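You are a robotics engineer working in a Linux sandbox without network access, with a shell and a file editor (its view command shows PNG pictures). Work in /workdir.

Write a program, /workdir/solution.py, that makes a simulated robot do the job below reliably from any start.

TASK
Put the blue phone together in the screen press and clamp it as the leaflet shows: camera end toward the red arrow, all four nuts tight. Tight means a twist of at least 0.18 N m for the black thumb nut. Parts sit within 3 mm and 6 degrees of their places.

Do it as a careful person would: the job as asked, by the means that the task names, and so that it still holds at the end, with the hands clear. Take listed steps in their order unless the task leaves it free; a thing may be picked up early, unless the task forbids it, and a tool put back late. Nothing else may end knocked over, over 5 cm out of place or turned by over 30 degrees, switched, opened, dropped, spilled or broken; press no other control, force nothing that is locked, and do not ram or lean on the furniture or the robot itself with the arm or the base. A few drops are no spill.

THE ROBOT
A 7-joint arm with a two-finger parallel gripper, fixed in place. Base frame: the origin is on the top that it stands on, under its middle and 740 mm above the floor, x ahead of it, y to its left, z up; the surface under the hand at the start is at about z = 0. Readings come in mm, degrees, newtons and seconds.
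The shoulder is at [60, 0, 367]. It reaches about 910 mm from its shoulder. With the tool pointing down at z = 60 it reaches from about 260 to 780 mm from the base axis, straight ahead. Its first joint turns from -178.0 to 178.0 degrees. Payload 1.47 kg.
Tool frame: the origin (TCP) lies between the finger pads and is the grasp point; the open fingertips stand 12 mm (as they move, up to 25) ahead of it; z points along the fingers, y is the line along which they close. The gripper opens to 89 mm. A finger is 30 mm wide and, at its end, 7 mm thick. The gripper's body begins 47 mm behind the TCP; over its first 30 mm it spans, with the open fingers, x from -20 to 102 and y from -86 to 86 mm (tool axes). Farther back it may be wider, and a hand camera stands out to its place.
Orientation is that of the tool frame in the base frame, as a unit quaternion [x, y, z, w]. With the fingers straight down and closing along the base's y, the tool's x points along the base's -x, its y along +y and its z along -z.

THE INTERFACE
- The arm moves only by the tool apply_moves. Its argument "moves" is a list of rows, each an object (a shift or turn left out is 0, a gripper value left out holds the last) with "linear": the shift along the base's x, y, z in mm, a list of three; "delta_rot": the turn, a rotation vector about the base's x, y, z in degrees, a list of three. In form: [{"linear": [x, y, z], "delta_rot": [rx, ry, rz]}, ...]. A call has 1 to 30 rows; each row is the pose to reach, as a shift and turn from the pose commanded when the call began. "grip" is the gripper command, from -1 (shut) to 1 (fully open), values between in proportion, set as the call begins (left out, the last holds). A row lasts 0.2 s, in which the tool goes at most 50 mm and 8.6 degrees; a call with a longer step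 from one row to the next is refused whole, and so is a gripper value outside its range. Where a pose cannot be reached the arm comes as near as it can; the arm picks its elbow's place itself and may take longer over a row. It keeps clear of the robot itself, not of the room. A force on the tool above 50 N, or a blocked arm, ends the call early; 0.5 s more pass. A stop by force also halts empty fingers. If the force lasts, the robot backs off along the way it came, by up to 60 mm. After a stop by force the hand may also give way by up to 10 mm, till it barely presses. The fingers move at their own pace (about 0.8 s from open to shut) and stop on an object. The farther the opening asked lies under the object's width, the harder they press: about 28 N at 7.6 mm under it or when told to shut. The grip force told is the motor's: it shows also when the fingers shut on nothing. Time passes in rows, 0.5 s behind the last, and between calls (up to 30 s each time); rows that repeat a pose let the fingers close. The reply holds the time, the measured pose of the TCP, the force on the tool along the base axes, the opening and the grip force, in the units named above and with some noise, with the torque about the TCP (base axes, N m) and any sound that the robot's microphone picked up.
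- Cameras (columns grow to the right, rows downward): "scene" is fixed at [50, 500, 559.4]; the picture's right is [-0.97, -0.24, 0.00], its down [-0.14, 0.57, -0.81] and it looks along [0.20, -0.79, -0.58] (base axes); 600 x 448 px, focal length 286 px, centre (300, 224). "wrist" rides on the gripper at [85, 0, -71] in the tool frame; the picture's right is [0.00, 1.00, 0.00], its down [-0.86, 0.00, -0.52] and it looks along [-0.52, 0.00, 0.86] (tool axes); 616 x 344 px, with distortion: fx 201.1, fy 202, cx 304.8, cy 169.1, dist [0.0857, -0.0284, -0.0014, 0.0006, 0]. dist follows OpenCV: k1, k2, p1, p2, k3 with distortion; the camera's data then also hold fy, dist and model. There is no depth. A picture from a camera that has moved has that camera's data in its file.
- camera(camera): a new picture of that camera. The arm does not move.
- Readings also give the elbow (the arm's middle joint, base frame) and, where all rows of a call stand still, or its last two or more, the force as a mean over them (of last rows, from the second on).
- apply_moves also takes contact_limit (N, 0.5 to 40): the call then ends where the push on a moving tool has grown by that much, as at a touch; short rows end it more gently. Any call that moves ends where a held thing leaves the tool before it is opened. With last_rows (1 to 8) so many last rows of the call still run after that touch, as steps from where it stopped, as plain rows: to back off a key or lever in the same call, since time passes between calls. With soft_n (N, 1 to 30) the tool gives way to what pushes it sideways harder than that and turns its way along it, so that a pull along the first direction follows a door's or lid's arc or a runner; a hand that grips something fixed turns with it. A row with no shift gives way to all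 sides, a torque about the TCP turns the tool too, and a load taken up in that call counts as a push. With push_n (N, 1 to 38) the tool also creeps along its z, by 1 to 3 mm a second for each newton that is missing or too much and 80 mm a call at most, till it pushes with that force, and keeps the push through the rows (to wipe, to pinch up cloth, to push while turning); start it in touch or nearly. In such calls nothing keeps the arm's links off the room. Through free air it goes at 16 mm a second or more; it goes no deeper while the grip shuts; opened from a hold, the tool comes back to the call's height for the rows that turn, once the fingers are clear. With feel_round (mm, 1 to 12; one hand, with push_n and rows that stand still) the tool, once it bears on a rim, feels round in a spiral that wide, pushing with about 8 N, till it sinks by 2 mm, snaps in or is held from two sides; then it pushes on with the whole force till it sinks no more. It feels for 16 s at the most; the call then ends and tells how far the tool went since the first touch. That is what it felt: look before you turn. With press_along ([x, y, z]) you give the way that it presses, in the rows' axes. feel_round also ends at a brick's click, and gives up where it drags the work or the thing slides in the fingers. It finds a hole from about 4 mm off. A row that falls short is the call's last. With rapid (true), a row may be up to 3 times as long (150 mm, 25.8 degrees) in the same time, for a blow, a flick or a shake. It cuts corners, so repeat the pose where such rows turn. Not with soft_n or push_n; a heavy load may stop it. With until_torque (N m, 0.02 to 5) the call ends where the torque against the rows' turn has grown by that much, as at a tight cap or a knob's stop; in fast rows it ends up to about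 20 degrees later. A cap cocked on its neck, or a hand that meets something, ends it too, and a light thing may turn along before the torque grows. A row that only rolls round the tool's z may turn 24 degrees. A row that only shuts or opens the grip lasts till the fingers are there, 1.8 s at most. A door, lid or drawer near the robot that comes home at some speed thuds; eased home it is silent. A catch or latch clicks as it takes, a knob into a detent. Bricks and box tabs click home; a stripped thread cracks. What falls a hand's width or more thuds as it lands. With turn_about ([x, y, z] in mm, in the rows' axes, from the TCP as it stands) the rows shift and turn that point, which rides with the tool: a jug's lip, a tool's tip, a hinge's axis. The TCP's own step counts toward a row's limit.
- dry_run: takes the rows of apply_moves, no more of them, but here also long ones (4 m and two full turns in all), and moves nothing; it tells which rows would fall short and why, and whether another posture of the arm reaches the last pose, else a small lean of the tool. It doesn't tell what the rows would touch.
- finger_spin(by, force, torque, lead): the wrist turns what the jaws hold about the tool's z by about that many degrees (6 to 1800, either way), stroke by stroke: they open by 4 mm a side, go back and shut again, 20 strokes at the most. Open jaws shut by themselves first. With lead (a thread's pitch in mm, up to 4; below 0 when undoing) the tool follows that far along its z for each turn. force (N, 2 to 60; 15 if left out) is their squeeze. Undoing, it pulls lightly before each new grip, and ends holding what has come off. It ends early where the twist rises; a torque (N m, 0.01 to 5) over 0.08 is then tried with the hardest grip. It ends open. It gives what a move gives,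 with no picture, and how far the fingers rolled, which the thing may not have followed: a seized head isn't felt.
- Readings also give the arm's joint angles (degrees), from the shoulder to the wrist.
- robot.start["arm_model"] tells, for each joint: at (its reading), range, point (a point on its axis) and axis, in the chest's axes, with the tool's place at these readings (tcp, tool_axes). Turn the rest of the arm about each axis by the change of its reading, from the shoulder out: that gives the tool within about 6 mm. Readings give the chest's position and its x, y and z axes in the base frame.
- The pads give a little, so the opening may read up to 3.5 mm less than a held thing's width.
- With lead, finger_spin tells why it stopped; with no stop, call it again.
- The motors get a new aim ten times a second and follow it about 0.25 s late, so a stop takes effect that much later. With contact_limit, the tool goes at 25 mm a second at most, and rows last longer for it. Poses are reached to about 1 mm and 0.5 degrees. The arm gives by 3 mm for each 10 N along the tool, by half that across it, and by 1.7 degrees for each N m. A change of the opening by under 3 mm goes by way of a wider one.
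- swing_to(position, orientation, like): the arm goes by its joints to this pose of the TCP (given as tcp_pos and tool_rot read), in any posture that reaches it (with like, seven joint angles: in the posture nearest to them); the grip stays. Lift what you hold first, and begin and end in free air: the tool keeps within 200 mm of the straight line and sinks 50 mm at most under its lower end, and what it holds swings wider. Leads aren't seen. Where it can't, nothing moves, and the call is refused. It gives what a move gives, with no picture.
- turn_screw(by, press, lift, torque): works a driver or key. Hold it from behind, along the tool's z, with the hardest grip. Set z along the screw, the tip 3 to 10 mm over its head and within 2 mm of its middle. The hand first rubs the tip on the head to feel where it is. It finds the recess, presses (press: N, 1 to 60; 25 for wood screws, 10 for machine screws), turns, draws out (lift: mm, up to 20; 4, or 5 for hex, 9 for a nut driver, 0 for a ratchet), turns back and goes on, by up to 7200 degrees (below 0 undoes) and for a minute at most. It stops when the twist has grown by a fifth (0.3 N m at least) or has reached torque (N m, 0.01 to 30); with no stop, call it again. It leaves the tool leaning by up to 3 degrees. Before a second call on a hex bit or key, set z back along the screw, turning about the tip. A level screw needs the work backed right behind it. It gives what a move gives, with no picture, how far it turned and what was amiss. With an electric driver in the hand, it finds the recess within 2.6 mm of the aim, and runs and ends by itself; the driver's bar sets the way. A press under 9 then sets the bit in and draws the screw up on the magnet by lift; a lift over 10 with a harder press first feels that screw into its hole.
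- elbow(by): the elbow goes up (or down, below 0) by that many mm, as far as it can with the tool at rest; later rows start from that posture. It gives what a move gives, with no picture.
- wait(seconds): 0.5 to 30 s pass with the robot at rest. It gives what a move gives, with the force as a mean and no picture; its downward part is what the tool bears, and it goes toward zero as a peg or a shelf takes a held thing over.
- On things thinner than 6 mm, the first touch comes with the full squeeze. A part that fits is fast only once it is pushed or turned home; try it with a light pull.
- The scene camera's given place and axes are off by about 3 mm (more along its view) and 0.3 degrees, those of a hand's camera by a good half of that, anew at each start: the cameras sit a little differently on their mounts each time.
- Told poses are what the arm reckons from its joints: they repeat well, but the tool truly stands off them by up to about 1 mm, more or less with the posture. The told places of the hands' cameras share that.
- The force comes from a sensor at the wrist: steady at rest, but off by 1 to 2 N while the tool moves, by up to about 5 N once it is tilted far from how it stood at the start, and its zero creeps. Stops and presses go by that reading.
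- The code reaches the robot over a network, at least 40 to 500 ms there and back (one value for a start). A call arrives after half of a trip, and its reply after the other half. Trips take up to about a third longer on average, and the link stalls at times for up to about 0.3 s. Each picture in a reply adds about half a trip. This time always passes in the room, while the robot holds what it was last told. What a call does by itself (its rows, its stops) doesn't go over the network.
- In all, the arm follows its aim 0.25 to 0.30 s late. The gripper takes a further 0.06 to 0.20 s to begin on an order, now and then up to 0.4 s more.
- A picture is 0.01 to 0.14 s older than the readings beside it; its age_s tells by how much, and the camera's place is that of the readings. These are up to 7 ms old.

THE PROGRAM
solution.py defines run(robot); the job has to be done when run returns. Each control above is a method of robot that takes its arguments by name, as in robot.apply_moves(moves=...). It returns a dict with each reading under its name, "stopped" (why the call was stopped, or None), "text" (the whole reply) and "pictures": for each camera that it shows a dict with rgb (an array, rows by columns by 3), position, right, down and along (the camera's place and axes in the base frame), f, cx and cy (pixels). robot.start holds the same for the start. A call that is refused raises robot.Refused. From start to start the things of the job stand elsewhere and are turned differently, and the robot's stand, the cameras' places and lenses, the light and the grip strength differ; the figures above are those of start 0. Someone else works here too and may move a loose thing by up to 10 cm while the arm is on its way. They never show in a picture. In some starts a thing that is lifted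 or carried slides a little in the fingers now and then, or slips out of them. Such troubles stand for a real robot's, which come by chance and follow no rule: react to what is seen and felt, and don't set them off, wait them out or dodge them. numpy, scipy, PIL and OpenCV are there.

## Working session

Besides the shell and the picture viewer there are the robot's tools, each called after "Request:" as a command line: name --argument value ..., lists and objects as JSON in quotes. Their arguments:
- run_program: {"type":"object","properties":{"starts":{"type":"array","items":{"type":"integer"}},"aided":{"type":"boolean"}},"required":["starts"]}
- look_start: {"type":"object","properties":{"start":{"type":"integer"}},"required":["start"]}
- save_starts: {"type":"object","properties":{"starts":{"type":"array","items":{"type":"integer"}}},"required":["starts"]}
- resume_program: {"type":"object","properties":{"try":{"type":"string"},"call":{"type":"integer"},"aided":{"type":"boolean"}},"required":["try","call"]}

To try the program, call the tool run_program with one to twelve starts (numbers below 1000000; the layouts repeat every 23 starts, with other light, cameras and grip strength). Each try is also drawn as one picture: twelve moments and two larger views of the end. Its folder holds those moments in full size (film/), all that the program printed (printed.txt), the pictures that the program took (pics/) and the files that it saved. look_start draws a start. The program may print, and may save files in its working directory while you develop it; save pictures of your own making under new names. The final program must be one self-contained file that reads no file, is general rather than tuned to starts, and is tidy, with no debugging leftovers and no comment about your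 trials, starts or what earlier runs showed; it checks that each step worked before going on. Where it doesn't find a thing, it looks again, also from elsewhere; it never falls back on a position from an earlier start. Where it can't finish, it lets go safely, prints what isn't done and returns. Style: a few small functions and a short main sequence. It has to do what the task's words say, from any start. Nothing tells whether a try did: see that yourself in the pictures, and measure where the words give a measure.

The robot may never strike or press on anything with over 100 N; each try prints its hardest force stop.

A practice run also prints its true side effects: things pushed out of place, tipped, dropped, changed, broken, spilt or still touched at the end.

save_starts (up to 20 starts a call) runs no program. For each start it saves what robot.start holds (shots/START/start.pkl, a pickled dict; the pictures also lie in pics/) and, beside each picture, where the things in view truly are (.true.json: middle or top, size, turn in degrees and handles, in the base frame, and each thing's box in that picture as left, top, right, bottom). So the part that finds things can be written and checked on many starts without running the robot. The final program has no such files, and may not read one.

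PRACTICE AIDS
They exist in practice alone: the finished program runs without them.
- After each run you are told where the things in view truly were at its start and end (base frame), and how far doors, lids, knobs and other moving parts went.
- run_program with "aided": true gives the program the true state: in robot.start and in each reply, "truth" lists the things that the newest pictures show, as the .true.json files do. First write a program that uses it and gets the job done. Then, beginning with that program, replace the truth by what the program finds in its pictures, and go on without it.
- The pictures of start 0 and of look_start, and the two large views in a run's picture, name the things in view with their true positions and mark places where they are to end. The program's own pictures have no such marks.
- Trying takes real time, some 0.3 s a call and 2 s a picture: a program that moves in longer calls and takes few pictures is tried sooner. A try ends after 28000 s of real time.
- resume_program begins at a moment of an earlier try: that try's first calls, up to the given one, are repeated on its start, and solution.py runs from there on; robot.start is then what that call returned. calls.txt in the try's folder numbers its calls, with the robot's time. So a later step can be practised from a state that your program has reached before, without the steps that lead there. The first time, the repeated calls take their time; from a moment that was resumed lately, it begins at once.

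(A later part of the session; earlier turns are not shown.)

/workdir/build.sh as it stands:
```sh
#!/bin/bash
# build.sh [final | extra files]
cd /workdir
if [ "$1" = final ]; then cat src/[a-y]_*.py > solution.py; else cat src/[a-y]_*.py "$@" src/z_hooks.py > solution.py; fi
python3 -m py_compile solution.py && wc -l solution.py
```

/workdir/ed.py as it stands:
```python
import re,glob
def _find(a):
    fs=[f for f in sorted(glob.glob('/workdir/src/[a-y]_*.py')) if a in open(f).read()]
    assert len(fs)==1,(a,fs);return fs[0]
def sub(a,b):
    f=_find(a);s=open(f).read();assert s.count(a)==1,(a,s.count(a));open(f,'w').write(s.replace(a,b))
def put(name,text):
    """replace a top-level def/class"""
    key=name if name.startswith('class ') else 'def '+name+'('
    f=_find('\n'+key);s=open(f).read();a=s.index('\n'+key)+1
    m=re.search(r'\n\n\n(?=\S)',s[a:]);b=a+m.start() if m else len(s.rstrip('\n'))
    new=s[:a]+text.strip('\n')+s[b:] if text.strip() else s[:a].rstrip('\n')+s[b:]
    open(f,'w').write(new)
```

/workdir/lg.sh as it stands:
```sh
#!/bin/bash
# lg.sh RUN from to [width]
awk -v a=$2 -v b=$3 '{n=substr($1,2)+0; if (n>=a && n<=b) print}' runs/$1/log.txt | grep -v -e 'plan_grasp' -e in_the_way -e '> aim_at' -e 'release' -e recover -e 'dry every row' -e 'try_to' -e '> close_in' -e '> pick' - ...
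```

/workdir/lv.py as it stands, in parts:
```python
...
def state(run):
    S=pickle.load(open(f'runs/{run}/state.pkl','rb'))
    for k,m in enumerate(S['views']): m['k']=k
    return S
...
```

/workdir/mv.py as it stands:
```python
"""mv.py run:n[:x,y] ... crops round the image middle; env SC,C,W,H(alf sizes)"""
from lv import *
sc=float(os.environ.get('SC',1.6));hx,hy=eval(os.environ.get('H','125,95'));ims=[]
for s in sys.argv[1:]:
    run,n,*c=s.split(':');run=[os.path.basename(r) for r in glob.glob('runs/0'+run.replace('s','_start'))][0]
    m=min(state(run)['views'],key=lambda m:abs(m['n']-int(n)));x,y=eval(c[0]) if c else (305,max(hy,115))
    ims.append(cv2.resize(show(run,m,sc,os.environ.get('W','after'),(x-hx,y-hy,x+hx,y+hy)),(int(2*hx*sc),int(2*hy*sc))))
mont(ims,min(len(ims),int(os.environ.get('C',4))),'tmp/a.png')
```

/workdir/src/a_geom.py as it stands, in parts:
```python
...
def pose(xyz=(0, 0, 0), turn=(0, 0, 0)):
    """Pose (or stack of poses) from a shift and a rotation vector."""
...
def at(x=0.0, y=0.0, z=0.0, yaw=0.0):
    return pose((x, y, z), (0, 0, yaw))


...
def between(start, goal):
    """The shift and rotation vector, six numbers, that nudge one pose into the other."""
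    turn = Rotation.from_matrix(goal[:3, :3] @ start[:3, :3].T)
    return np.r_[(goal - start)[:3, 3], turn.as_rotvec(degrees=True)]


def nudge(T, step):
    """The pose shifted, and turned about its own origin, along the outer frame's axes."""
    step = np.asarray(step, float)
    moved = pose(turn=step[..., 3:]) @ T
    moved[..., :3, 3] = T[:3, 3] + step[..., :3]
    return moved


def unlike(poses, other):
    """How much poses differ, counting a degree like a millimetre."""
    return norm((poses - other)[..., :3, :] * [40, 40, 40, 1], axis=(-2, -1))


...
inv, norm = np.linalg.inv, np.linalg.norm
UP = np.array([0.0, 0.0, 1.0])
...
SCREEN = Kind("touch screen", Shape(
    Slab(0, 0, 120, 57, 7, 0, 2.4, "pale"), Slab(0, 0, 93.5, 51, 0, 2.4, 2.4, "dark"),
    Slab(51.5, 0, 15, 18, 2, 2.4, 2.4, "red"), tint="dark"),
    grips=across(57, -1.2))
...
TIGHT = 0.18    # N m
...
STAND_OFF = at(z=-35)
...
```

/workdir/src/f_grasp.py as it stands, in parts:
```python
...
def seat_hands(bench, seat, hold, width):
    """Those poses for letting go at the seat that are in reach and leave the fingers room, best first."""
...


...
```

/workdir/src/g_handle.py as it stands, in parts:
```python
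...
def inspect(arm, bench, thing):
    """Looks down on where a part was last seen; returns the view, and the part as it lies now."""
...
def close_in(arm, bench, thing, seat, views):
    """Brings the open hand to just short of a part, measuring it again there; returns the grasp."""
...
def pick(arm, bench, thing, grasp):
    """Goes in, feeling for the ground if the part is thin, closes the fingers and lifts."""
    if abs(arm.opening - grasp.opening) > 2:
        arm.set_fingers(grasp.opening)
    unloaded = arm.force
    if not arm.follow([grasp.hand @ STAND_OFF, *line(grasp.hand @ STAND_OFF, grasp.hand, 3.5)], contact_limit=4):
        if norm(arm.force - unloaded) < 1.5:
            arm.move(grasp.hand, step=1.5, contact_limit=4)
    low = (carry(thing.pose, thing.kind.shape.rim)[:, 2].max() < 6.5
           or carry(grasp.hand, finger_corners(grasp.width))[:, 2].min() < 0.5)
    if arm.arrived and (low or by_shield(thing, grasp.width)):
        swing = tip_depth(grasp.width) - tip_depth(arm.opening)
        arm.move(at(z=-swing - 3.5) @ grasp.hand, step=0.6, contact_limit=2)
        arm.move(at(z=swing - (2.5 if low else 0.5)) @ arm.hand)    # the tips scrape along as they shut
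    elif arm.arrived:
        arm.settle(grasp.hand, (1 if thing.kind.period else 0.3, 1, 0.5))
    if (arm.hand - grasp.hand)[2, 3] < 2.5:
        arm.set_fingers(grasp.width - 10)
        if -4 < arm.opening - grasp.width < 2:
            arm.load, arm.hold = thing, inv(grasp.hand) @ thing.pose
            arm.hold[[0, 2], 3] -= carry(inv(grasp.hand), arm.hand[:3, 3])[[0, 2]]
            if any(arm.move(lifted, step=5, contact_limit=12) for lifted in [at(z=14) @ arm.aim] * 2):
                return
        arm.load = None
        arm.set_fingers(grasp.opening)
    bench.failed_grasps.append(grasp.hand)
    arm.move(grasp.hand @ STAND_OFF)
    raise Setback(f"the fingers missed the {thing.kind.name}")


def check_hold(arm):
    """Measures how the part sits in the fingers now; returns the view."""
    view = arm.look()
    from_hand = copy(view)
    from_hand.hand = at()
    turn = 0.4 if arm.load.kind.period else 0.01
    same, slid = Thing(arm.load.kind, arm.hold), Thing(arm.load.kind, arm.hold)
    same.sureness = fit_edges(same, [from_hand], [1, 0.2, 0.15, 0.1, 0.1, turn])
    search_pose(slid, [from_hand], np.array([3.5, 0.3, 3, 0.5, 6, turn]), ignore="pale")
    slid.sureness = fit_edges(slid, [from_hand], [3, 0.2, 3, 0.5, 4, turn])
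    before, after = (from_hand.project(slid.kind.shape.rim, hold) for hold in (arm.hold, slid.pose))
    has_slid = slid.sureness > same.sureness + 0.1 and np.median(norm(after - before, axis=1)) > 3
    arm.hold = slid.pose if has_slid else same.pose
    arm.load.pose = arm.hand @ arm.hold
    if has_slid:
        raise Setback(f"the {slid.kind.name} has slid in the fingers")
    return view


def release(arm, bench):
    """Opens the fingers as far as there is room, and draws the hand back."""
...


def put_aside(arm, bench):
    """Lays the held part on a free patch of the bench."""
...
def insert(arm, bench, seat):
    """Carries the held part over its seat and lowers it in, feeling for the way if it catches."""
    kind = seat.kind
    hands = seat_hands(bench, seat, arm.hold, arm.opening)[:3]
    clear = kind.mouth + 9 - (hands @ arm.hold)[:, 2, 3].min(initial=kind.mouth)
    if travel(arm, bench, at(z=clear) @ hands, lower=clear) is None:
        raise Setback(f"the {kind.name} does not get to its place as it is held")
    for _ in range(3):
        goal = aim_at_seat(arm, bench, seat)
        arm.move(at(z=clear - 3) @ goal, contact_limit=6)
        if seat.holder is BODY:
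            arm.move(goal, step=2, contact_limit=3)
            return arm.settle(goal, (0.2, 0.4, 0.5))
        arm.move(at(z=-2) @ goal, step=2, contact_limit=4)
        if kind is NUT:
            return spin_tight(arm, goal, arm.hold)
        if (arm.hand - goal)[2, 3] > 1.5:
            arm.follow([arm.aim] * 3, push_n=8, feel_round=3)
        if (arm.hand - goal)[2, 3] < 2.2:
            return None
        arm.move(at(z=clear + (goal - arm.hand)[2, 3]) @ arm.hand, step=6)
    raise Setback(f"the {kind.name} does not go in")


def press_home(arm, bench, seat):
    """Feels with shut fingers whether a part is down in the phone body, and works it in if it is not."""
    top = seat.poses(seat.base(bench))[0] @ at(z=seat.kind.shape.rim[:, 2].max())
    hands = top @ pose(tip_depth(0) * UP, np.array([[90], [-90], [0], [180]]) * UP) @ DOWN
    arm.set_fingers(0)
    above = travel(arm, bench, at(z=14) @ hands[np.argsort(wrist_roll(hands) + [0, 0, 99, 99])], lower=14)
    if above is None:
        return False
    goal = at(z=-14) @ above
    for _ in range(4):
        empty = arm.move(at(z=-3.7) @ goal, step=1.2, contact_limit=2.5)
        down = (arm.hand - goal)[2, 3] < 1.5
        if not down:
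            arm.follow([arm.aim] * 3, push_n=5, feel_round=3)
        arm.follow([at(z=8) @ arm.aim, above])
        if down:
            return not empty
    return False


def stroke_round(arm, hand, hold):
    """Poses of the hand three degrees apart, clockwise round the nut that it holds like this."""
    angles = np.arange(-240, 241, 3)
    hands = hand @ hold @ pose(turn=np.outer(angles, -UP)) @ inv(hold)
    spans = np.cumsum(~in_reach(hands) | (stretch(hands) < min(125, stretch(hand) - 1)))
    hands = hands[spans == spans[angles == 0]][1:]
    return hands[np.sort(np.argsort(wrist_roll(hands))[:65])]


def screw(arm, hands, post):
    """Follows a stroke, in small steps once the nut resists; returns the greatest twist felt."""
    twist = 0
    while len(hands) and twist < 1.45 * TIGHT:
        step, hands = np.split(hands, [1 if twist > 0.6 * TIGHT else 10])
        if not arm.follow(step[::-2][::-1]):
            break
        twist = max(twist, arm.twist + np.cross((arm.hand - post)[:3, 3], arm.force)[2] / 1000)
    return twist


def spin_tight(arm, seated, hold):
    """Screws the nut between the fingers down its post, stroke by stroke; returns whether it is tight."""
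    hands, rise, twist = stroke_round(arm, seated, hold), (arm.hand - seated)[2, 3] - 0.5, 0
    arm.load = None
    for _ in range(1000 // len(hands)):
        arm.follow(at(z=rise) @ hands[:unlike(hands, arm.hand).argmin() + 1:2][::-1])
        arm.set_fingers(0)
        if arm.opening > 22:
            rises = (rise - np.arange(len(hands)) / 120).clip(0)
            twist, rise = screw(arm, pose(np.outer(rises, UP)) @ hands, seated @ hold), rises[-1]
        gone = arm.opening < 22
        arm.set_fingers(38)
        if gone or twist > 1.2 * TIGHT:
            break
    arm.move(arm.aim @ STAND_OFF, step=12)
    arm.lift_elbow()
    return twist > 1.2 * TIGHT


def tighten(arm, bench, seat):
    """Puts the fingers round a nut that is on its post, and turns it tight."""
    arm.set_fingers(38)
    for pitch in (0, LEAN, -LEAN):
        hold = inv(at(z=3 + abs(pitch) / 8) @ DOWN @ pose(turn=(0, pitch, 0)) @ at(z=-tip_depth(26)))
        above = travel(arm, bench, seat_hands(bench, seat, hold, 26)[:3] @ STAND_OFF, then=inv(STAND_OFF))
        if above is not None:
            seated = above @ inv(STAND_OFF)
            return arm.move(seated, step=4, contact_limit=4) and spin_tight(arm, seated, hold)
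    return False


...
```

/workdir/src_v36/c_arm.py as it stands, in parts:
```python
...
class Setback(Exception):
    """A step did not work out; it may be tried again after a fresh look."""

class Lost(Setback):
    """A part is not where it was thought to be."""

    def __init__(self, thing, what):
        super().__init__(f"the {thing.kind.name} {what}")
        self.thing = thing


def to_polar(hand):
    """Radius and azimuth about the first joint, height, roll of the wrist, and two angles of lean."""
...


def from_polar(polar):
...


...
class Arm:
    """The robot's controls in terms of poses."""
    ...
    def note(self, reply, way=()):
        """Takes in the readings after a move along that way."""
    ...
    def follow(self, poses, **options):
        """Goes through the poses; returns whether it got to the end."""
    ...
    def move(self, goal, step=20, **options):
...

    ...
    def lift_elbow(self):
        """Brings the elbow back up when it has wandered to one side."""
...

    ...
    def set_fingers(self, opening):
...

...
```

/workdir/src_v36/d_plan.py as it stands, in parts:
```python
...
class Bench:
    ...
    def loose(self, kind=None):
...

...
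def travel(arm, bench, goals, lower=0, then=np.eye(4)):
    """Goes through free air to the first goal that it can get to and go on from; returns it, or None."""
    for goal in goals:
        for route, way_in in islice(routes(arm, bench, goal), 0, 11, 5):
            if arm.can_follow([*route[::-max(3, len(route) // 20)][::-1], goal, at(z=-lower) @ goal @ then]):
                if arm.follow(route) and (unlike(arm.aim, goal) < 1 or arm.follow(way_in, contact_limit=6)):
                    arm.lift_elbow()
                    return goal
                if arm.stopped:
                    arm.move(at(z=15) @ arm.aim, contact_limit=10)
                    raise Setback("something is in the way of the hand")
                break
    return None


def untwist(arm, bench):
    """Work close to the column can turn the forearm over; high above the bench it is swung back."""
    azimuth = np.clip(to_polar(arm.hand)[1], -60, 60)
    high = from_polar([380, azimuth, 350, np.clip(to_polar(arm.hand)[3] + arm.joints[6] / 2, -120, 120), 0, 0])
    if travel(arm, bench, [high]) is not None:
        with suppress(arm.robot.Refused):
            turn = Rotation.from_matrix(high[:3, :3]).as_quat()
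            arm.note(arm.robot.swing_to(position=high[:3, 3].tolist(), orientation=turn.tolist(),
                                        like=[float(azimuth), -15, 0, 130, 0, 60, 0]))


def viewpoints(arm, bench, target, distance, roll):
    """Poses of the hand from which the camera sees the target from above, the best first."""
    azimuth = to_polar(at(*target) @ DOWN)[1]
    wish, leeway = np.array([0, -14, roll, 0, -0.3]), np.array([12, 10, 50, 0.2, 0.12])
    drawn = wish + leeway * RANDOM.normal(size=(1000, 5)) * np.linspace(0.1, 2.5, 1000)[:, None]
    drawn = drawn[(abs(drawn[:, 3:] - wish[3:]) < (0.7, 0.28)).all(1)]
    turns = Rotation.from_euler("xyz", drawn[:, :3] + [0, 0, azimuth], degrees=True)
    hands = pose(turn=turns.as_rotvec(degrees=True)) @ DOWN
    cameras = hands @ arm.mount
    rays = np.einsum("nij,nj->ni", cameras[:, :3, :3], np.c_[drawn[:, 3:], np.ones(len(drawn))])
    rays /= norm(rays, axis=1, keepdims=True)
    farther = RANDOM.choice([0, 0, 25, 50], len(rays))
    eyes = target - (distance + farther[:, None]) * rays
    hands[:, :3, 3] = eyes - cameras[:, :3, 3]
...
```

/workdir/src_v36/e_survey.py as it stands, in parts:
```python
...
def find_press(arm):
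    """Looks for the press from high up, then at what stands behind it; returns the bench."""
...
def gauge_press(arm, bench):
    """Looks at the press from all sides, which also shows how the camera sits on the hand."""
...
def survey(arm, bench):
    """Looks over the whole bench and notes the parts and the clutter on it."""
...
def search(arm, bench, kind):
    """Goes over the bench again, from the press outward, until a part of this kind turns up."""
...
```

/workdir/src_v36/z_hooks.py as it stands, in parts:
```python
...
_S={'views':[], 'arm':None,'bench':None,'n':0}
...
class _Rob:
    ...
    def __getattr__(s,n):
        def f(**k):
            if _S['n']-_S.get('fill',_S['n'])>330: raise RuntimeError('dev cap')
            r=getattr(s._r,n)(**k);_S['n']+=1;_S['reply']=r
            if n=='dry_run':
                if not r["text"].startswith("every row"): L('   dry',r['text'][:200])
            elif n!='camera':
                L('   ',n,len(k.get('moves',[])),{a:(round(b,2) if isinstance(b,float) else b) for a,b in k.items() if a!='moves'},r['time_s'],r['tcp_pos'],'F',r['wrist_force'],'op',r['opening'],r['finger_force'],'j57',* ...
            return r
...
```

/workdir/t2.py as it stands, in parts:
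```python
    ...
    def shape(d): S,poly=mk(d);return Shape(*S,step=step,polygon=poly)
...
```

```bash
cd /workdir; grep "spin_tight\|tighten\|misfit" runs/037_start134/log.txt | cut -c1-100 | grep "<"; n=$(grep -m1 "> spin_tight" runs/037_start134/log.txt | sed 's/\].*//;s/\[//'); ./lg.sh 037_start134 $((n-2)) $((n+32)) 120; echo ...;  ./lg.sh 037_start134 $((n+108)) $((n+135)) 120
```

```text
[808] < spin_tight True cpu 0.3
[813] < misfit 0.13 nut(418.0,-205.5,55.2 y-29.8 t0.0)s0.77 cpu 0.5
[963] < spin_tight True cpu 0.3
[973] < misfit 0.18 nut(353.2,-27.8,55.2 y29.6 t0.0)s0.74 cpu 0.6
[984] < spin_tight True cpu 0.0
[984] < tighten True cpu 0.1
[994] < spin_tight True cpu 0.0
[994] < tighten True cpu 0.1
[1006] < spin_tight True cpu 0.0
[1006] < tighten True cpu 0.2
[1017] < spin_tight True cpu 0.0
[1017] < tighten True cpu 0.2
[675] look (489.8,-247.0,167.9 y-119.7 t149.0)
[675] hold (0.0,0.0,27.6 y0.0 t180.0) change [-0.8 -0.1 0. -0. 0. -0. ]
[675] true [417.0,-205.0,78.0] 139.0 0 [71.0,85.0] mine (416.7,-205.1,70.9 y-29.7 t0.2)
[675] < aim_at_seat (418.8,-206.1,83.1 y-30.0 t180.0)
[676] mv 1 {'cl': 6} 1577.4 [418.4,-205.8,95.0] F [-0.2,0.0,0.4] op 25.6 22.9 j57 12 -9 
[677] mv 8 {'cl': 4} 1579.3 [418.3,-205.8,88.5] F [-0.3,0.3,0.6] op 25.6 23.2 j57 13 -10 row 6: touch
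[677] > spin_tight (418.8,-206.1,83.1 y-30.0 t180.0) (-0.8,-0.1,27.6 y-0.0 t180.0) 
[678] mv 17 {} 1583.5 [418.4,-204.8,88.6] F [-0.1,1.2,0.4] op 25.6 22.8 j57 -3 -93 
[679] mv 3 {'grip': -1.0} 1584.8 [418.4,-204.8,88.6] F [-0.2,1.4,0.5] op 25.6 23.2 j57 -3 -93 
[680] mv 5 {} 1586.6 [418.9,-205.1,88.5] F [-1.0,0.9,0.1] op 25.6 23.1 j57 0 -69 
[681] mv 5 {} 1588.4 [419.4,-205.2,88.4] F [-0.6,0.2,0.5] op 25.6 22.8 j57 5 -42 
[682] mv 5 {} 1590.2 [419.1,-206.1,88.5] F [-0.4,-0.3,0.7] op 25.6 23.1 j57 10 -16 
[683] mv 5 {} 1592.0 [418.8,-206.6,88.5] F [-0.3,-0.5,0.7] op 25.6 22.8 j57 15 9 
[684] mv 5 {} 1593.8 [418.5,-206.7,88.5] F [-1.1,-0.1,0.8] op 25.6 22.8 j57 21 35 
[685] mv 5 {} 1595.6 [418.0,-206.6,88.4] F [-0.7,-0.4,0.7] op 25.6 23.7 j57 26 61 
[686] mv 3 {} 1597.0 [417.7,-206.7,88.2] F [-0.5,0.4,0.2] op 25.6 23.1 j57 29 74 
[687] mv 3 {'grip': -0.15} 1598.6 [417.7,-206.7,88.1] F [0.0,0.0,0.2] op 37.7 0.0 j57 29 74 
[688] mv 30 {} 1605.3 [419.4,-205.1,87.4] F [0.1,0.0,0.5] op 37.7 0.1 j57 -2 -75 
[689] mv 3 {} 1606.7 [418.2,-205.3,87.0] F [-0.7,0.2,0.4] op 37.7 0.0 j57 -5 -91 
[690] mv 3 {'grip': -1.0} 1608.5 [418.4,-204.8,87.7] F [-1.5,1.0,0.8] op 26.0 24.8 j57 -5 -91 
[691] mv 5 {} 1610.2 [418.9,-205.1,87.6] F [-0.6,0.4,0.4] op 26.0 25.0 j57 0 -67 
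[692] mv 5 {} 1612.1 [419.0,-205.3,87.6] F [-0.4,-0.2,0.8] op 26.0 25.1 j57 4 -41 
[693] mv 5 {} 1613.8 [419.0,-205.9,87.8] F [-0.2,-0.1,0.8] op 26.0 25.0 j57 9 -15 
[694] mv 5 {} 1615.6 [418.7,-206.3,87.7] F [-0.5,-0.4,0.8] op 26.0 24.5 j57 14 10 
[695] mv 5 {} 1617.4 [418.7,-206.6,87.3] F [-0.7,0.1,0.5] op 26.0 25.0 j57 22 34 
[696] mv 5 {} 1619.2 [417.9,-206.7,87.2] F [-0.8,0.2,0.8] op 26.0 24.7 j57 27 60 
[697] mv 3 {} 1620.6 [417.6,-206.6,87.2] F [-0.8,0.7,0.7] op 26.0 24.7 j57 30 73 
[698] mv 3 {'grip': -0.15} 1622.1 [417.6,-206.6,87.1] F [-0.3,0.1,0.1] op 38.8 0.1 j57 30 73 
[699] mv 30 {} 1628.9 [418.9,-205.1,86.7] F [-0.1,0.1,0.5] op 38.8 0.1 j57 -1 -76 
[700] mv 3 {} 1630.3 [419.3,-204.7,86.8] F [-0.3,0.0,0.5] op 38.8 0.0 j57 -4 -92 
[701] mv 3 {'grip': -1.0} 1632.1 [418.4,-204.8,86.5] F [-2.2,0.8,0.7] op 25.6 25.4 j57 -4 -92 
[702] mv 5 {} 1633.9 [418.8,-205.0,86.5] F [-3.0,0.8,1.4] op 25.6 24.7 j57 0 -68 
[703] mv 5 {} 1635.7 [419.0,-205.5,86.4] F [-0.5,-0.1,0.3] op 25.6 25.1 j57 5 -42 
[704] mv 5 {} 1637.4 [418.9,-205.8,86.4] F [-0.2,-0.1,0.6] op 25.6 25.3 j57 10 -16 
[705] mv 5 {} 1639.2 [418.6,-206.2,86.3] F [-0.5,0.1,0.7] op 25.6 24.7 j57 15 9 
[706] mv 5 {} 1641.0 [418.3,-206.6,86.3] F [-0.5,0.2,0.6] op 25.6 24.7 j57 21 35 
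[707] mv 5 {} 1642.8 [417.8,-206.6,86.3] F [-0.8,0.2,0.7] op 25.6 24.8 j57 26 61 
[708] mv 3 {} 1644.2 [417.8,-206.8,86.1] F [-0.7,0.6,1.0] op 25.6 25.0 j57 29 74 
[709] mv 3 {'grip': -0.15} 1645.8 [417.8,-206.8,86.1] F [0.1,0.0,0.3] op 37.7 0.1 j57 29 74 
...
[785] mv 3 {} 1811.8 [417.5,-206.8,82.1] F [0.5,-3.1,0.5] op 25.6 24.9 j57 30 73 
[786] mv 3 {'grip': -0.15} 1813.3 [417.6,-205.9,83.1] F [0.0,-0.2,0.4] op 38.4 0.0 j57 30 74 
[787] mv 30 {} 1820.1 [419.4,-204.5,82.2] F [0.0,-0.3,0.4] op 38.4 0.0 j57 -4 -74 
[788] mv 3 {} 1821.5 [419.0,-204.4,83.1] F [-0.7,0.1,0.3] op 38.4 0.1 j57 -7 -90 
[789] mv 3 {'grip': -1.0} 1823.3 [418.6,-204.2,82.8] F [-0.7,0.1,0.8] op 26.0 24.7 j57 -7 -90 
[790] mv 5 {} 1825.1 [419.2,-204.5,82.7] F [-0.3,0.1,0.7] op 26.0 25.4 j57 -2 -66 
[791] mv 5 {} 1826.9 [419.5,-205.3,82.7] F [0.5,-0.6,0.6] op 26.0 25.2 j57 3 -40 
[792] mv 5 {} 1828.7 [419.5,-206.0,82.4] F [1.9,-3.2,0.5] op 26.0 24.5 j57 8 -14 
[793] mv 5 {} 1830.5 [419.2,-206.8,82.4] F [1.7,-3.2,0.3] op 26.0 25.4 j57 14 10 
[794] mv 5 {} 1832.2 [418.4,-206.9,82.3] F [1.0,-3.5,0.5] op 26.0 24.9 j57 20 36 
[795] mv 5 {} 1834.0 [417.6,-207.1,82.1] F [0.3,-4.1,0.4] op 26.0 24.8 j57 26 61 
[796] mv 3 {} 1835.4 [417.2,-207.0,82.1] F [-0.6,-3.1,0.6] op 26.0 24.8 j57 29 73 
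[797] mv 3 {'grip': -0.15} 1837.2 [417.8,-205.7,82.5] F [0.1,-0.1,0.5] op 37.7 0.1 j57 29 74 
[798] mv 30 {} 1844.0 [419.0,-204.2,82.3] F [-0.1,0.1,0.5] op 37.7 0.1 j57 -4 -73 
[799] mv 3 {} 1845.3 [418.1,-204.5,82.6] F [-0.2,0.1,0.2] op 37.7 0.1 j57 -7 -90 
[800] mv 3 {'grip': -1.0} 1847.1 [418.6,-204.2,82.6] F [0.1,0.0,0.5] op 25.6 24.9 j57 -7 -90 
[801] mv 5 {} 1848.9 [419.1,-204.6,82.8] F [0.6,-0.7,0.4] op 25.6 25.1 j57 -2 -66 
[802] mv 5 {} 1850.6 [419.4,-205.3,82.4] F [0.0,-0.9,0.7] op 25.6 24.7 j57 2 -40 
[803] mv 1 {} 1851.6 [419.4,-205.4,82.5] F [2.9,-1.7,0.4] op 25.6 25.0 j57 3 -38 
[804] mv 1 {} 1852.6 [419.4,-205.5,82.4] F [2.9,-1.5,0.3] op 25.6 24.8 j57 4 -35 
[805] mv 1 {} 1853.6 [419.4,-205.6,82.4] F [2.0,-3.2,0.4] op 25.6 24.7 j57 4 -33 
[806] mv 1 {} 1854.6 [419.4,-205.6,82.4] F [1.9,-3.2,0.3] op 25.6 24.7 j57 5 -30 
[807] mv 3 {'grip': -0.15} 1856.2 [419.0,-204.2,82.6] F [0.1,-0.1,0.4] op 37.7 0.0 j57 5 -30 
[808] mv 3 {} 1857.7 [418.9,-204.8,117.6] F [0.0,-0.4,0.3] op 37.7 0.1 j57 3 -28 
[808] < spin_tight True
[809] look (502.2,-208.6,187.0 y-93.1 t149.0)
[811] mv 9 {} 1861.4 [358.4,-225.8,112.9] F [0.1,-0.3,0.1] op 37.7 0.0 j57 42 -93 
```

```bash
cd /workdir && python3 - <<'EOF'
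from ed import *
put('screw','''
def screw(arm, hands, post):
    """Grips the nut and follows a stroke, in small steps once it resists; returns the greatest twist felt."""
    idle, twist = arm.twist, 0
    arm.set_fingers(0)
    while len(hands) and twist < 1.45 * TIGHT and arm.opening > 22 and arm.arrived:
        step, hands = np.split(hands, [1 if twist > 0.6 * TIGHT else 11])
        arm.follow(step[::-2][::-1])
        twist = max(twist, arm.twist - idle + np.cross((arm.hand - post)[:3, 3], arm.force)[2] / 1000)
    return twist
''')
put('spin_tight','''
def spin_tight(arm, seated, hold):
    """Screws the nut between the fingers down its post, stroke by stroke; returns whether it is tight."""
    arm.load, hands = None, stroke_round(seated, hold)
    rises = ((arm.hand - seated)[2, 3] - 0.5 - np.arange(1000) / 120).clip(0)    # the thread's lead is 1 mm
    for k in range(0, len(rises) - len(hands), len(hands)):
        helix = pose(np.outer(rises[k:k + len(hands)], UP)) @ hands
        arm.follow(helix[:unlike(helix, arm.hand).argmin() + 1:2][::-1])
        tight = screw(arm, helix, seated @ hold) > 1.2 * TIGHT
        stuck = arm.opening < 22 or "force" in (arm.stopped or "")
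        arm.set_fingers(38)
        if tight or stuck:
            break
    arm.move(arm.aim @ STAND_OFF, step=12)
    arm.lift_elbow()
    return tight
''')
sub('def stroke_round(arm, hand, hold):','def stroke_round(hand, hold):')
sub('[:65])]','[:60])]')
EOF
sed -i "s/'el',r\['elbow'\]\[2\]/'M',r['moment'][2],'el',r['elbow'][2]/" src/z_hooks.py
./lg.sh 031_start141 436 450 210 | grep -v "push_l\|leaflet"; echo; ./lg.sh 031_start141 464 475 210| grep -v "push_l\|leaflet"; echo; ./lg.sh 031_start95 382 394 250| grep -v "push_l\|leaflet"
```

```text
[436] mv 3 {'grip': 0.55} 780.8 [258.5,-42.1,125.2] F [-0.2,0.3,-0.7] op 68.9 0.2 j57 -13 120 
[438] mv 22 {} 786.1 [231.4,-102.7,63.2] F [-0.4,-0.4,-0.1] op 68.9 0.2 j57 -46 -2 
[439] look (316.7,-96.3,134.2 y-86.9 t148.8)
[439] < close_in {hand=(230.7,-102.1,28.5 y3.3 t179.6) width=57 opening=69 direct=True cost=0.32} screen(230.8,-102.2,8.3 y3.3 t0.4)s0.91
[440] mv 11 {'cl': 4} 789.4 [230.5,-103.0,28.2] F [-0.7,-0.3,-0.2] op 68.9 0.0 j57 -41 -2 
[441] mv 3 {'grip': 0.06} 791.0 [230.5,-103.1,28.4] F [-0.7,-0.3,0.8] op 56.7 26.0 j57 -41 -2 
[442] mv 3 {'cl': 12} 792.2 [230.4,-103.0,42.2] F [-0.9,-0.3,-0.2] op 56.7 25.3 j57 -43 -2 
[442] < pick None screen(230.7,-102.9,22.1 y3.0 t0.2)s0.91
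[444] mv 30 {} 799.6 [274.4,36.4,100.8] F [-1.1,0.2,-0.8] op 56.7 25.4 j57 14 51 
[445] mv 21 {} 804.4 [239.7,144.6,143.0] F [-0.5,-0.5,-0.3] op 56.7 25.3 j57 31 108 
[446] mv 5 {'cl': 6} 807.4 [239.8,144.4,89.7] F [-0.7,-0.1,-0.6] op 56.7 25.8 j57 22 114 stops so far: 1; row 4: the arm was blocked (arm near the robot's body); the commanded pose is now t
[447] mv 1 {'cl': 10} 808.6 [239.8,144.2,105.4] F [-0.6,-0.4,-0.5] op 56.7 25.1 j57 27 111 stops so far: 1
[447] ! insert Setback('something is in the way of the hand')
[447] > put_aside 
[449] mv 30 {} 815.6 [244.9,253.6,92.4] F [-0.7,-0.3,-0.4] op 56.7 24.9 j57 -20 85 stops so far: 1
[450] mv 30 {} 822.3 [198.4,379.1,78.9] F [-0.5,0.1,-0.3] op 56.7 25.4 j57 -46 43 stops so far: 1

[464] mv 10 {} 855.7 [4.3,543.2,70.9] F [-0.3,-0.1,0.1] op 68.9 0.1 j57 -27 -71 stops so far: 1
[465] mv 1 {'cl': 6} 856.9 [4.2,543.7,56.2] F [-0.5,0.0,0.1] op 68.9 0.1 j57 -28 -70 stops so far: 1
[466] elbow 0 {'by': 200} 858.0 [4.5,543.8,56.5] F [-1.0,-0.2,-0.4] op 68.9 0.2 j57 -18 -77 stops so far: 1
[467] look (-80.0,533.6,128.0 y95.5 t149.1)
[467] < close_in {hand=(4.4,544.3,21.4 y-174.2 t180.0) width=57 opening=69 direct=True cost=5.35} screen(4.4,544.3,0.0 y-174.2 t0.0)s0.86
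[468] mv 11 {'cl': 4} 861.5 [4.4,544.1,21.5] F [-0.6,-0.1,-0.3] op 68.9 0.0 j57 -20 -75 stops so far: 1
[469] mv 11 {'cl': 2} 863.4 [4.7,544.1,19.4] F [-0.5,-0.4,0.8] op 68.9 0.5 j57 -20 -75 stops so far: 1; row 7: touch
[470] mv 1 {} 864.2 [4.7,544.1,19.4] F [-0.6,-0.6,0.5] op 68.9 0.4 j57 -20 -75 stops so far: 1
[471] mv 3 {'grip': 0.06} 865.9 [4.4,544.7,22.2] F [-0.8,-1.0,5.0] op 56.7 24.9 j57 -20 -75 stops so far: 1
[472] mv 3 {'cl': 12} 867.1 [4.5,543.5,32.8] F [-0.8,-0.1,-0.6] op 56.7 24.7 j57 -20 -76 stops so far: 1
[472] < pick None screen(4.4,543.6,10.6 y-174.5 t0.4)s0.86
[474] mv 30 {} 873.3 [104.1,484.6,62.1] F [-0.4,-0.2,-0.1] op 46.8 0.0 j57 -7 -42 stops so far: 1; row 25: the held thing left the tool; the commanded pose is now the measured one
[475] mv 3 {'grip': 0.05} 874.5 [103.6,484.7,62.1] F [-0.9,-0.4,-0.1] op 46.8 0.1 j57 -7 -42 stops so far: 1
[475] ! insert Lost('the touch screen slipped out of the fingers')
[475] > search_near touch screen [ 88.7 495.5 37.1] arr(1,4,4) 

[382] mv 22 {} 708.4 [231.1,-101.3,62.2] F [0.6,-0.1,0.7] op 68.9 0.0 j57 -62 11 stops so far: 1
[383] look (318.3,-96.7,133.6 y-87.2 t147.9)
[383] < close_in {hand=(230.3,-101.9,28.7 y3.3 t179.7) width=57 opening=69 direct=True cost=0.29} screen(230.4,-101.8,8.5 y3.3 t0.3)s0.85
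[384] mv 11 {'cl': 4} 711.9 [229.7,-102.1,28.3] F [0.9,0.3,0.9] op 68.9 0.0 j57 -55 9 stops so far: 1
[385] mv 3 {'grip': 0.06} 713.6 [229.7,-102.2,28.3] F [0.8,0.2,0.9] op 56.8 25.6 j57 -55 9 stops so far: 1
[386] mv 3 {'cl': 12} 714.8 [229.9,-102.8,42.3] F [0.6,0.5,0.5] op 56.8 25.8 j57 -60 10 stops so far: 1
[386] < pick None screen(230.6,-102.6,22.5 y3.3 t0.5)s0.85
[387] dry would fall short: row 13,14,15,16,17,18,19 (row 13: joint 7 at its end (1 is at the shoulder); short by 15.0 mm and 5.0 degrees; another posture of the arm reaches the last pose)
[388] dry would fall short: row 14,15,16,17,18,19,20 (row 14: joint 7 at its end (1 is at the shoulder); short by 15.0 mm and 5.0 degrees; another posture of the arm reaches the last pose)
[390] mv 30 {} 723.3 [273.1,-2.1,109.4] F [0.7,0.4,0.2] op 56.8 25.7 j57 -111 137 stops so far: 1
[391] mv 28 {} 727.0 [269.0,76.0,100.2] F [0.7,0.1,0.9] op 56.8 25.7 j57 -88 175 stops so far: 1
[391] ! insert Setback('the touch screen does not get to its place as it is held')
[391] > put_aside 
[392] dry would fall short: row 3,4,5,6,7,8,9,10,11,12,13,14,15,16,17,18,19,20,21 (row 3: joint 7 at its end (1 is at the shoulder); short by 19.0 mm and 2.0 degrees; another posture of the ar
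[393] dry would fall short: row 2,3,4,5,6,7,8,9,10,11,12,13,14,15,16,17,18,19,20,21 (row 2: joint 7 at its end (1 is at the shoulder); short by 14.0 mm and 1.0 degrees; another posture of the
[394] dry would fall short: row 2,3,4,5,6,7,8,9,10,11,12,13,14,15,16,17,18,19,20,21 (row 2: joint 7 at its end (1 is at the shoulder); short by 14.0 mm and 1.0 degrees; another posture of the
```

```bash
cd /workdir && grep -H "was blocked" runs/02[3-9]*/log.txt runs/03*/log.txt | sed 's/runs.//;s/.log.txt//;s/ F .*j57/ j57/;s/stops so far.*stopped in//;s/; the comm.*//;s/  */ /g' | cut -c1-190 | head -20; cat x_hard.py; grep -m1 "passed its limit" runs/031_start141/log.txt | cut -c1-220
```

```text
023_start14:[288] apply_moves 30 {} 703.0 [244.5, 45.6, 73.3] j57 5 14 el 661.9 row 21: the arm was blocked (arm near the robot's body)
024_start93:[741] apply_moves 11 {'contact_limit': 3} 2298.6 [350.1, -325.5, 35.3] j57 160 -42 el 310.9 hardest press of base, trunk or arm so far: 53 N; row 11: the arm was blocked (forea
025_start123:[225] apply_moves 12 {} 408.0 [299.7, 7.1, 87.4] j57 28 -81 el 661.0 row 10: the arm was blocked (arm near the robot's body)
030_start137:[713] apply_moves 30 {} 1242.2 [272.4, 26.8, 82.2] j57 24 -31 el 661.0 row 19: the arm was blocked (arm near the robot's body)
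030_start137:[716] apply_moves 18 {} 1245.6 [273.0, 32.4, 96.9] j57 31 -26 el 661.2 row 5: the arm was blocked (arm near the robot's body)
031_start141:[446] apply_moves 5 {'contact_limit': 6} 807.4 [239.8, 144.4, 89.7] j57 22 114 el 663.2 row 4: the arm was blocked (arm near the robot's body)
031_start95:[268] apply_moves 2 {'contact_limit': 6} 508.7 [239.2, 120.1, 91.3] j57 27 -72 el 663.1 row 1: the arm was blocked (arm near the robot's body)


def run(robot):
    arm = Arm(robot)
    bench = find_press(arm)
    gauge_press(arm, bench)
    survey(arm, bench)
    def hard(t):
        g = plan_grasp(bench, t, None, bench.besides(t))
        return g.cost if g else 99
    for kind in (BOARD, BUFFER, NUT):
        c = sorted(bench.loose(kind), key=sureness_of)[-4 if kind is not BOARD else -1:]
        if not c: print('none', kind.name); continue
        thing = max(c, key=hard); print(kind.name, bench.press.local(thing.pose[:3, 3]).round(), 'cost %.1f' % hard(thing))
        if hard(thing) < 7: continue
        for k in range(4):
            try:
                view, thing = inspect(arm, bench, thing)
                if make_room(arm, bench, thing):
                    view, thing = inspect(arm, bench, thing)
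                pick(arm, bench, thing, close_in(arm, bench, thing, None, [view]))
                put_aside(arm, bench)
                inspect(arm, bench, thing)
                print('  ok after', k); break
            except Setback: pass
    withdraw(arm, bench)
[703]     apply_moves 3 {'push_n': 8, 'feel_round': 3} 1273.1 [280.6, 59.2, 71.5] F [-1.8, 0.0, 1.2] op 17.6 22.7 j57 22 -15 el 657.8  stops so far: 2, the hardest at 59 N; stopped in row 3: the force on the tool passed 
```

```bash
cd /workdir && ./lg.sh 031_start141 698 708 230; python3 - <<'EOF'
# J5 near the column for all moves: which sign gets blocked?
import re,glob,numpy as np
rows=[]
for f in glob.glob('runs/03[01]*/log.txt')+glob.glob('runs/025*/log.txt'):
    for l in open(f):
        m=re.search(r'apply_moves.*?\} [\d.]+ \[([-\d., ]+)\].*j57 (-?\d+) (-?\d+)',l)
        if m:
            p=eval(m[1]);r=np.hypot(p[0]-60,p[1])
            if 195<r<245 and 60<p[2]<110: rows.append((int(m[2]),'blocked' in l))
a=np.array(rows)
for lo in range(-80,80,10): k=(a[:,0]>=lo)&(a[:,0]<lo+10);print(lo,k.sum(),a[k,1].sum(),end=' | ')
EOF
```

```text
[699] mv 20 {} 1267.1 [279.9,60.0,97.7] F [-1.0,-0.3,0.1] op 17.6 23.0 j57 -17 11 stops so far: 1
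[700] look (361.9,83.7,168.9 y-74.8 t148.9)
[700] hold (0.1,0.0,27.0 y0.0 t180.0) change [-1.8 0. -0. 0. 0. -0. ]
[700] true [280.0,60.0,77.0] 2.0 0 [73.0,82.0] mine (278.2,59.6,70.7 y15.2 t0.2)
[700] < aim_at_seat (281.8,59.8,73.4 y15.1 t180.0)
[701] mv 1 {'cl': 6} 1268.2 [281.3,59.3,94.7] F [-0.7,-0.3,-0.3] op 17.6 23.5 j57 -16 10 stops so far: 1
[702] mv 12 {'cl': 4} 1270.0 [281.4,59.8,86.9] F [-1.3,-1.0,0.3] op 17.6 23.0 j57 -13 8 stops so far: 1; row 6: touch
[703] mv 3 {'push_n': 8,'feel_round': 3} 1273.1 [280.6,59.2,71.5] F [-1.8,0.0,1.2] op 17.6 22.7 j57 22 -15  row 3: the force on the tool passed its limit at 59 N (the rea
[704] mv 3 {'grip': -0.33} 1274.7 [279.4,58.3,74.7] F [-0.2,-0.4,-0.3] op 30.0 0.2 j57 8 -6 
[705] mv 3 {} 1276.0 [278.7,58.8,109.8] F [-0.7,-0.7,-0.1] op 30.0 0.0 j57 -31 19 
[706] look (360.1,82.5,181.7 y-74.8 t149.4)
[708] mv 15 {} 1281.6 [267.6,-12.9,91.0] F [-0.1,-0.7,0.3] op 30.0 0.1 j57 -26 -76 
-80 0 0 | -70 3 0 | -60 2 0 | -50 11 0 | -40 18 0 | -30 14 0 | -20 38 0 | -10 40 0 | 0 55 0 | 10 19 0 | 20 18 4 | 30 11 1 | 40 4 0 | 50 0 0 | 60 2 0 | 70 3 0 | 
```

```bash
cd /workdir && python3 - <<'EOF'
import re,glob,numpy as np,collections
E=collections.defaultdict(list);F=collections.Counter();N=collections.Counter()
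for f in sorted(glob.glob('runs/03[01]*/log.txt')+glob.glob('runs/02[45]*/log.txt')):
    kind=None
    for l in open(f):
        m=re.search(r'< pick None (\w+)',l)
        if m: kind=m[1];N[kind]+=1
        m=re.search(r'change \[ *(\S+)',l)
        if m: ch=float(m[1])
        m=re.search(r'^\[(\d+)\] +true (\[.*?\]).*mine \(([-\d.]+),([-\d.]+)',l)
        if m and kind in('buffer','nut'):
            p=eval(m[2]);e=np.hypot(p[0]-float(m[3]),p[1]-float(m[4]));E[kind].append((ch,e))
            if e>1.4: print(f[5:17],m[1],kind,ch,round(e,1))
        if 'feel_round' in l: F[kind]+=1
print(F,N)
for k,v in E.items():
    v=np.array(v);print(k,len(v),'change',np.percentile(v[:,0],[0,5,25,50,75,95,100]),'err',np.percentile(v[:,1],[50,90,100]).round(1))
EOF
python3 mv.py 31s141:700 2>&1 | tail -1
```

```text
024_start102 471 buffer -0.5 1.4
024_start102 522 buffer -1.8 1.9
024_start102 575 nut -0.1 1.4
024_start93/ 494 buffer -0.2 1.4
024_start93/ 518 buffer -0.9 1.9
024_start93/ 570 buffer -0.5 1.4
024_start93/ 647 nut -0.5 1.5
024_start99/ 566 buffer 0.3 1.7
024_start99/ 749 nut -0.4 1.5
025_start119 602 nut -0.8 1.5
030_start137 643 buffer -0.6 1.5
031_start141 700 buffer -1.8 1.8
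Counter({'block': 24, 'buffer': 9, 'pad': 1}) Counter({'block': 143, 'buffer': 143, 'nut': 125, 'pad': 62, 'screen': 45, 'board': 38, 'body': 33, 'battery': 29, 'plate': 25})
buffer 90 change [-1.8 -0.7 -0.4 -0.2  0.   0.3  0.5] err [0.5 1.4 1.9]
nut 37 change [-0.8  -0.72 -0.5  -0.4  -0.3  -0.08  0.1 ] err [0.7 1.4 1.5]
```

View /workdir/tmp/a.png

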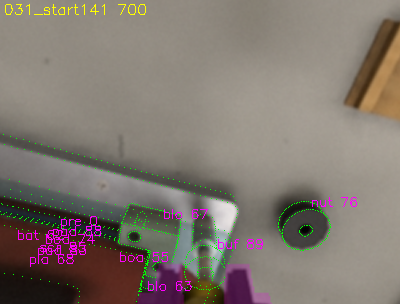

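```bash
cd /workdir && cat > hv.py <<'EOF'
from lv import *
import re,collections
E=collections.defaultdict(list)
for d in sorted(glob.glob('runs/03[01]*')+glob.glob('runs/02[45]*')) if len(sys.argv)<2 else sorted(glob.glob('runs/'+sys.argv[1]+'*')):
    try: S=state(d[5:])
    except Exception: continue
    V={m['n']:m for m in S['views']};R=collections.defaultdict(list)
    for l in open(d+'/log.txt'):
        m=re.search(r'change \[ *(\S+)',l)
        if m: ch=float(m[1])
        m=re.search(r'^\[(\d+)\] +true (\[.*?\]).*mine \(([-\d.]+),([-\d.]+)',l)
        if m and V[int(m[1])]['load'] in('buffer','thumb nut','corner block'):
            v=V[int(m[1])];p=eval(m[2]);e=np.array([float(m[3])-p[0],float(m[4])-p[1]])
            if norm(e)<4: E[v['load']].append((ch,e@v['hand'][:2,0],e@v['hand'][:2,1]))
    state.cache_clear()
for k,v in E.items():
    v=np.array(v);print(k,len(v),'ch %.2f+-%.2f'%(v[:,0].mean(),v[:,0].std()),'y %.2f+-%.2f'%(v[:,2].mean(),v[:,2].std()),[(w,'%.2f+-%.2f'%((e:=v[:,1]-(1-w)*v[:,0]).mean(),e.std())) for w in (1,.5,0)])
EOF
python3 hv.py
```

```text
corner block 122 ch -0.20+-0.44 y 0.01+-0.54 [(1, '-0.17+-0.57'), (0.5, '-0.06+-0.49'), (0, '0.04+-0.50')]
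buffer 90 ch -0.23+-0.37 y 0.05+-0.46 [(1, '-0.35+-0.56'), (0.5, '-0.23+-0.50'), (0, '-0.12+-0.50')]
thumb nut 37 ch -0.39+-0.21 y 0.01+-0.57 [(1, '-0.26+-0.58'), (0.5, '-0.06+-0.55'), (0, '0.13+-0.55')]
```

```bash
cd /workdir && python3 - <<'EOF'
from ed import *
sub('''    arm.hold = slid.pose if has_slid else same.pose
''','''    trust = 0.4 if same.kind.shape.small else 1     # the fingers hide much of a small part
    arm.hold = slid.pose if has_slid else nudge(arm.hold, trust * between(arm.hold, same.pose))
''')
put('untwist','''
def untwist(arm, bench):
    """Work close to the column can turn the forearm over; high above the bench it is brought back."""
    azimuth = np.clip(to_polar(arm.hand)[1], -60, 60)
    high = from_polar([380, azimuth, 350, np.clip(to_polar(arm.hand)[3] + arm.joints[6] / 2, -120, 120), 0, 0])
    if travel(arm, bench, [high]) is not None and abs(arm.joints[4]) > 80:
        with suppress(arm.robot.Refused):
            turn = Rotation.from_matrix(high[:3, :3]).as_quat()
            arm.note(arm.robot.swing_to(position=high[:3, 3].tolist(), orientation=turn.tolist(),
                                        like=[float(azimuth), -15, 0, 130, 0, 60, 0]))
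            arm.lift_elbow()


def travel_anyhow(arm, bench, goals, **onward):
    """Like travel, but where the posture of the arm hinders it, sets out anew from high above the bench."""
    for attempt in range(3 * bool(len(goals))):
        with suppress(Blocked):
            if attempt:
                untwist(arm, bench)
            goal = travel(arm, bench, goals, **onward)
            if goal is not None:
                return goal
    return None
''')
sub('raise Setback("something is in the way of the hand")','raise Blocked("something is in the way of the arm")')
sub('''class Lost(Setback):''','''class Blocked(Setback):
    """The arm was stopped on its way."""


class Lost(Setback):''')
sub('if travel(arm, bench, at(z=clear) @ hands, lower=clear) is None:','if travel_anyhow(arm, bench, at(z=clear) @ hands, lower=clear) is None:')
sub('above = travel(arm, bench, seat_hands(bench, seat, hold, 26)','above = travel_anyhow(arm, bench, seat_hands(bench, seat, hold, 26)')
sub('above = travel(arm, bench, at(z=14) @ hands[','above = travel_anyhow(arm, bench, at(z=14) @ hands[')
sub('arm.set_fingers(grasp.width - 10)','arm.set_fingers(grasp.width - SQ)')
EOF
cat > x_t.py <<'EOF'

SQ=10
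def run(robot):
    global SQ
    arm = Arm(robot);bench = find_press(arm);gauge_press(arm, bench);survey(arm, bench)
    out=[]
    for SQ in (10,10,3,5,10,3,5,10,3,5):
        try:
            view, thing = inspect(arm, bench, max(bench.loose(SCREEN),key=sureness_of))
            pick(arm, bench, thing, close_in(arm, bench, thing, None, [view]))
            if not out:
                out.append('');put_aside(arm,bench);continue
            f=_S['reply']['finger_force'];a=arm.aim;t0=_S['reply']['time_s']
            try:
                for k in range(4): arm.follow([nudge(a,[8*np.sin(u),8*np.cos(u)-8,0,0,0,10*np.sin(u)]) for u in np.arange(1,31)*np.pi/5])
                r=robot.camera(camera='wrist');_S['views'].append(_S['views'][-1]);t=[t for t in r['truth'] if 'touch' in t['name']]
                out.append((SQ,f,'held',t and round(arm.hand[2,3]-t[0]['foot_top_z'][1],1)))
                arm.move(at(z=-18)@a,step=2.5,contact_limit=3);release(arm,bench)
            except Lost:
                out.append((SQ,f,'lost',round(_S['reply']['time_s']-t0)));thing.pose[2,3]=0
        except Setback as e: out.append((SQ,str(e)[-25:]));thing.pose[2,3]=0
    print(*out)
EOF
./build.sh x_t.py
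```

```text
1941 solution.py
```

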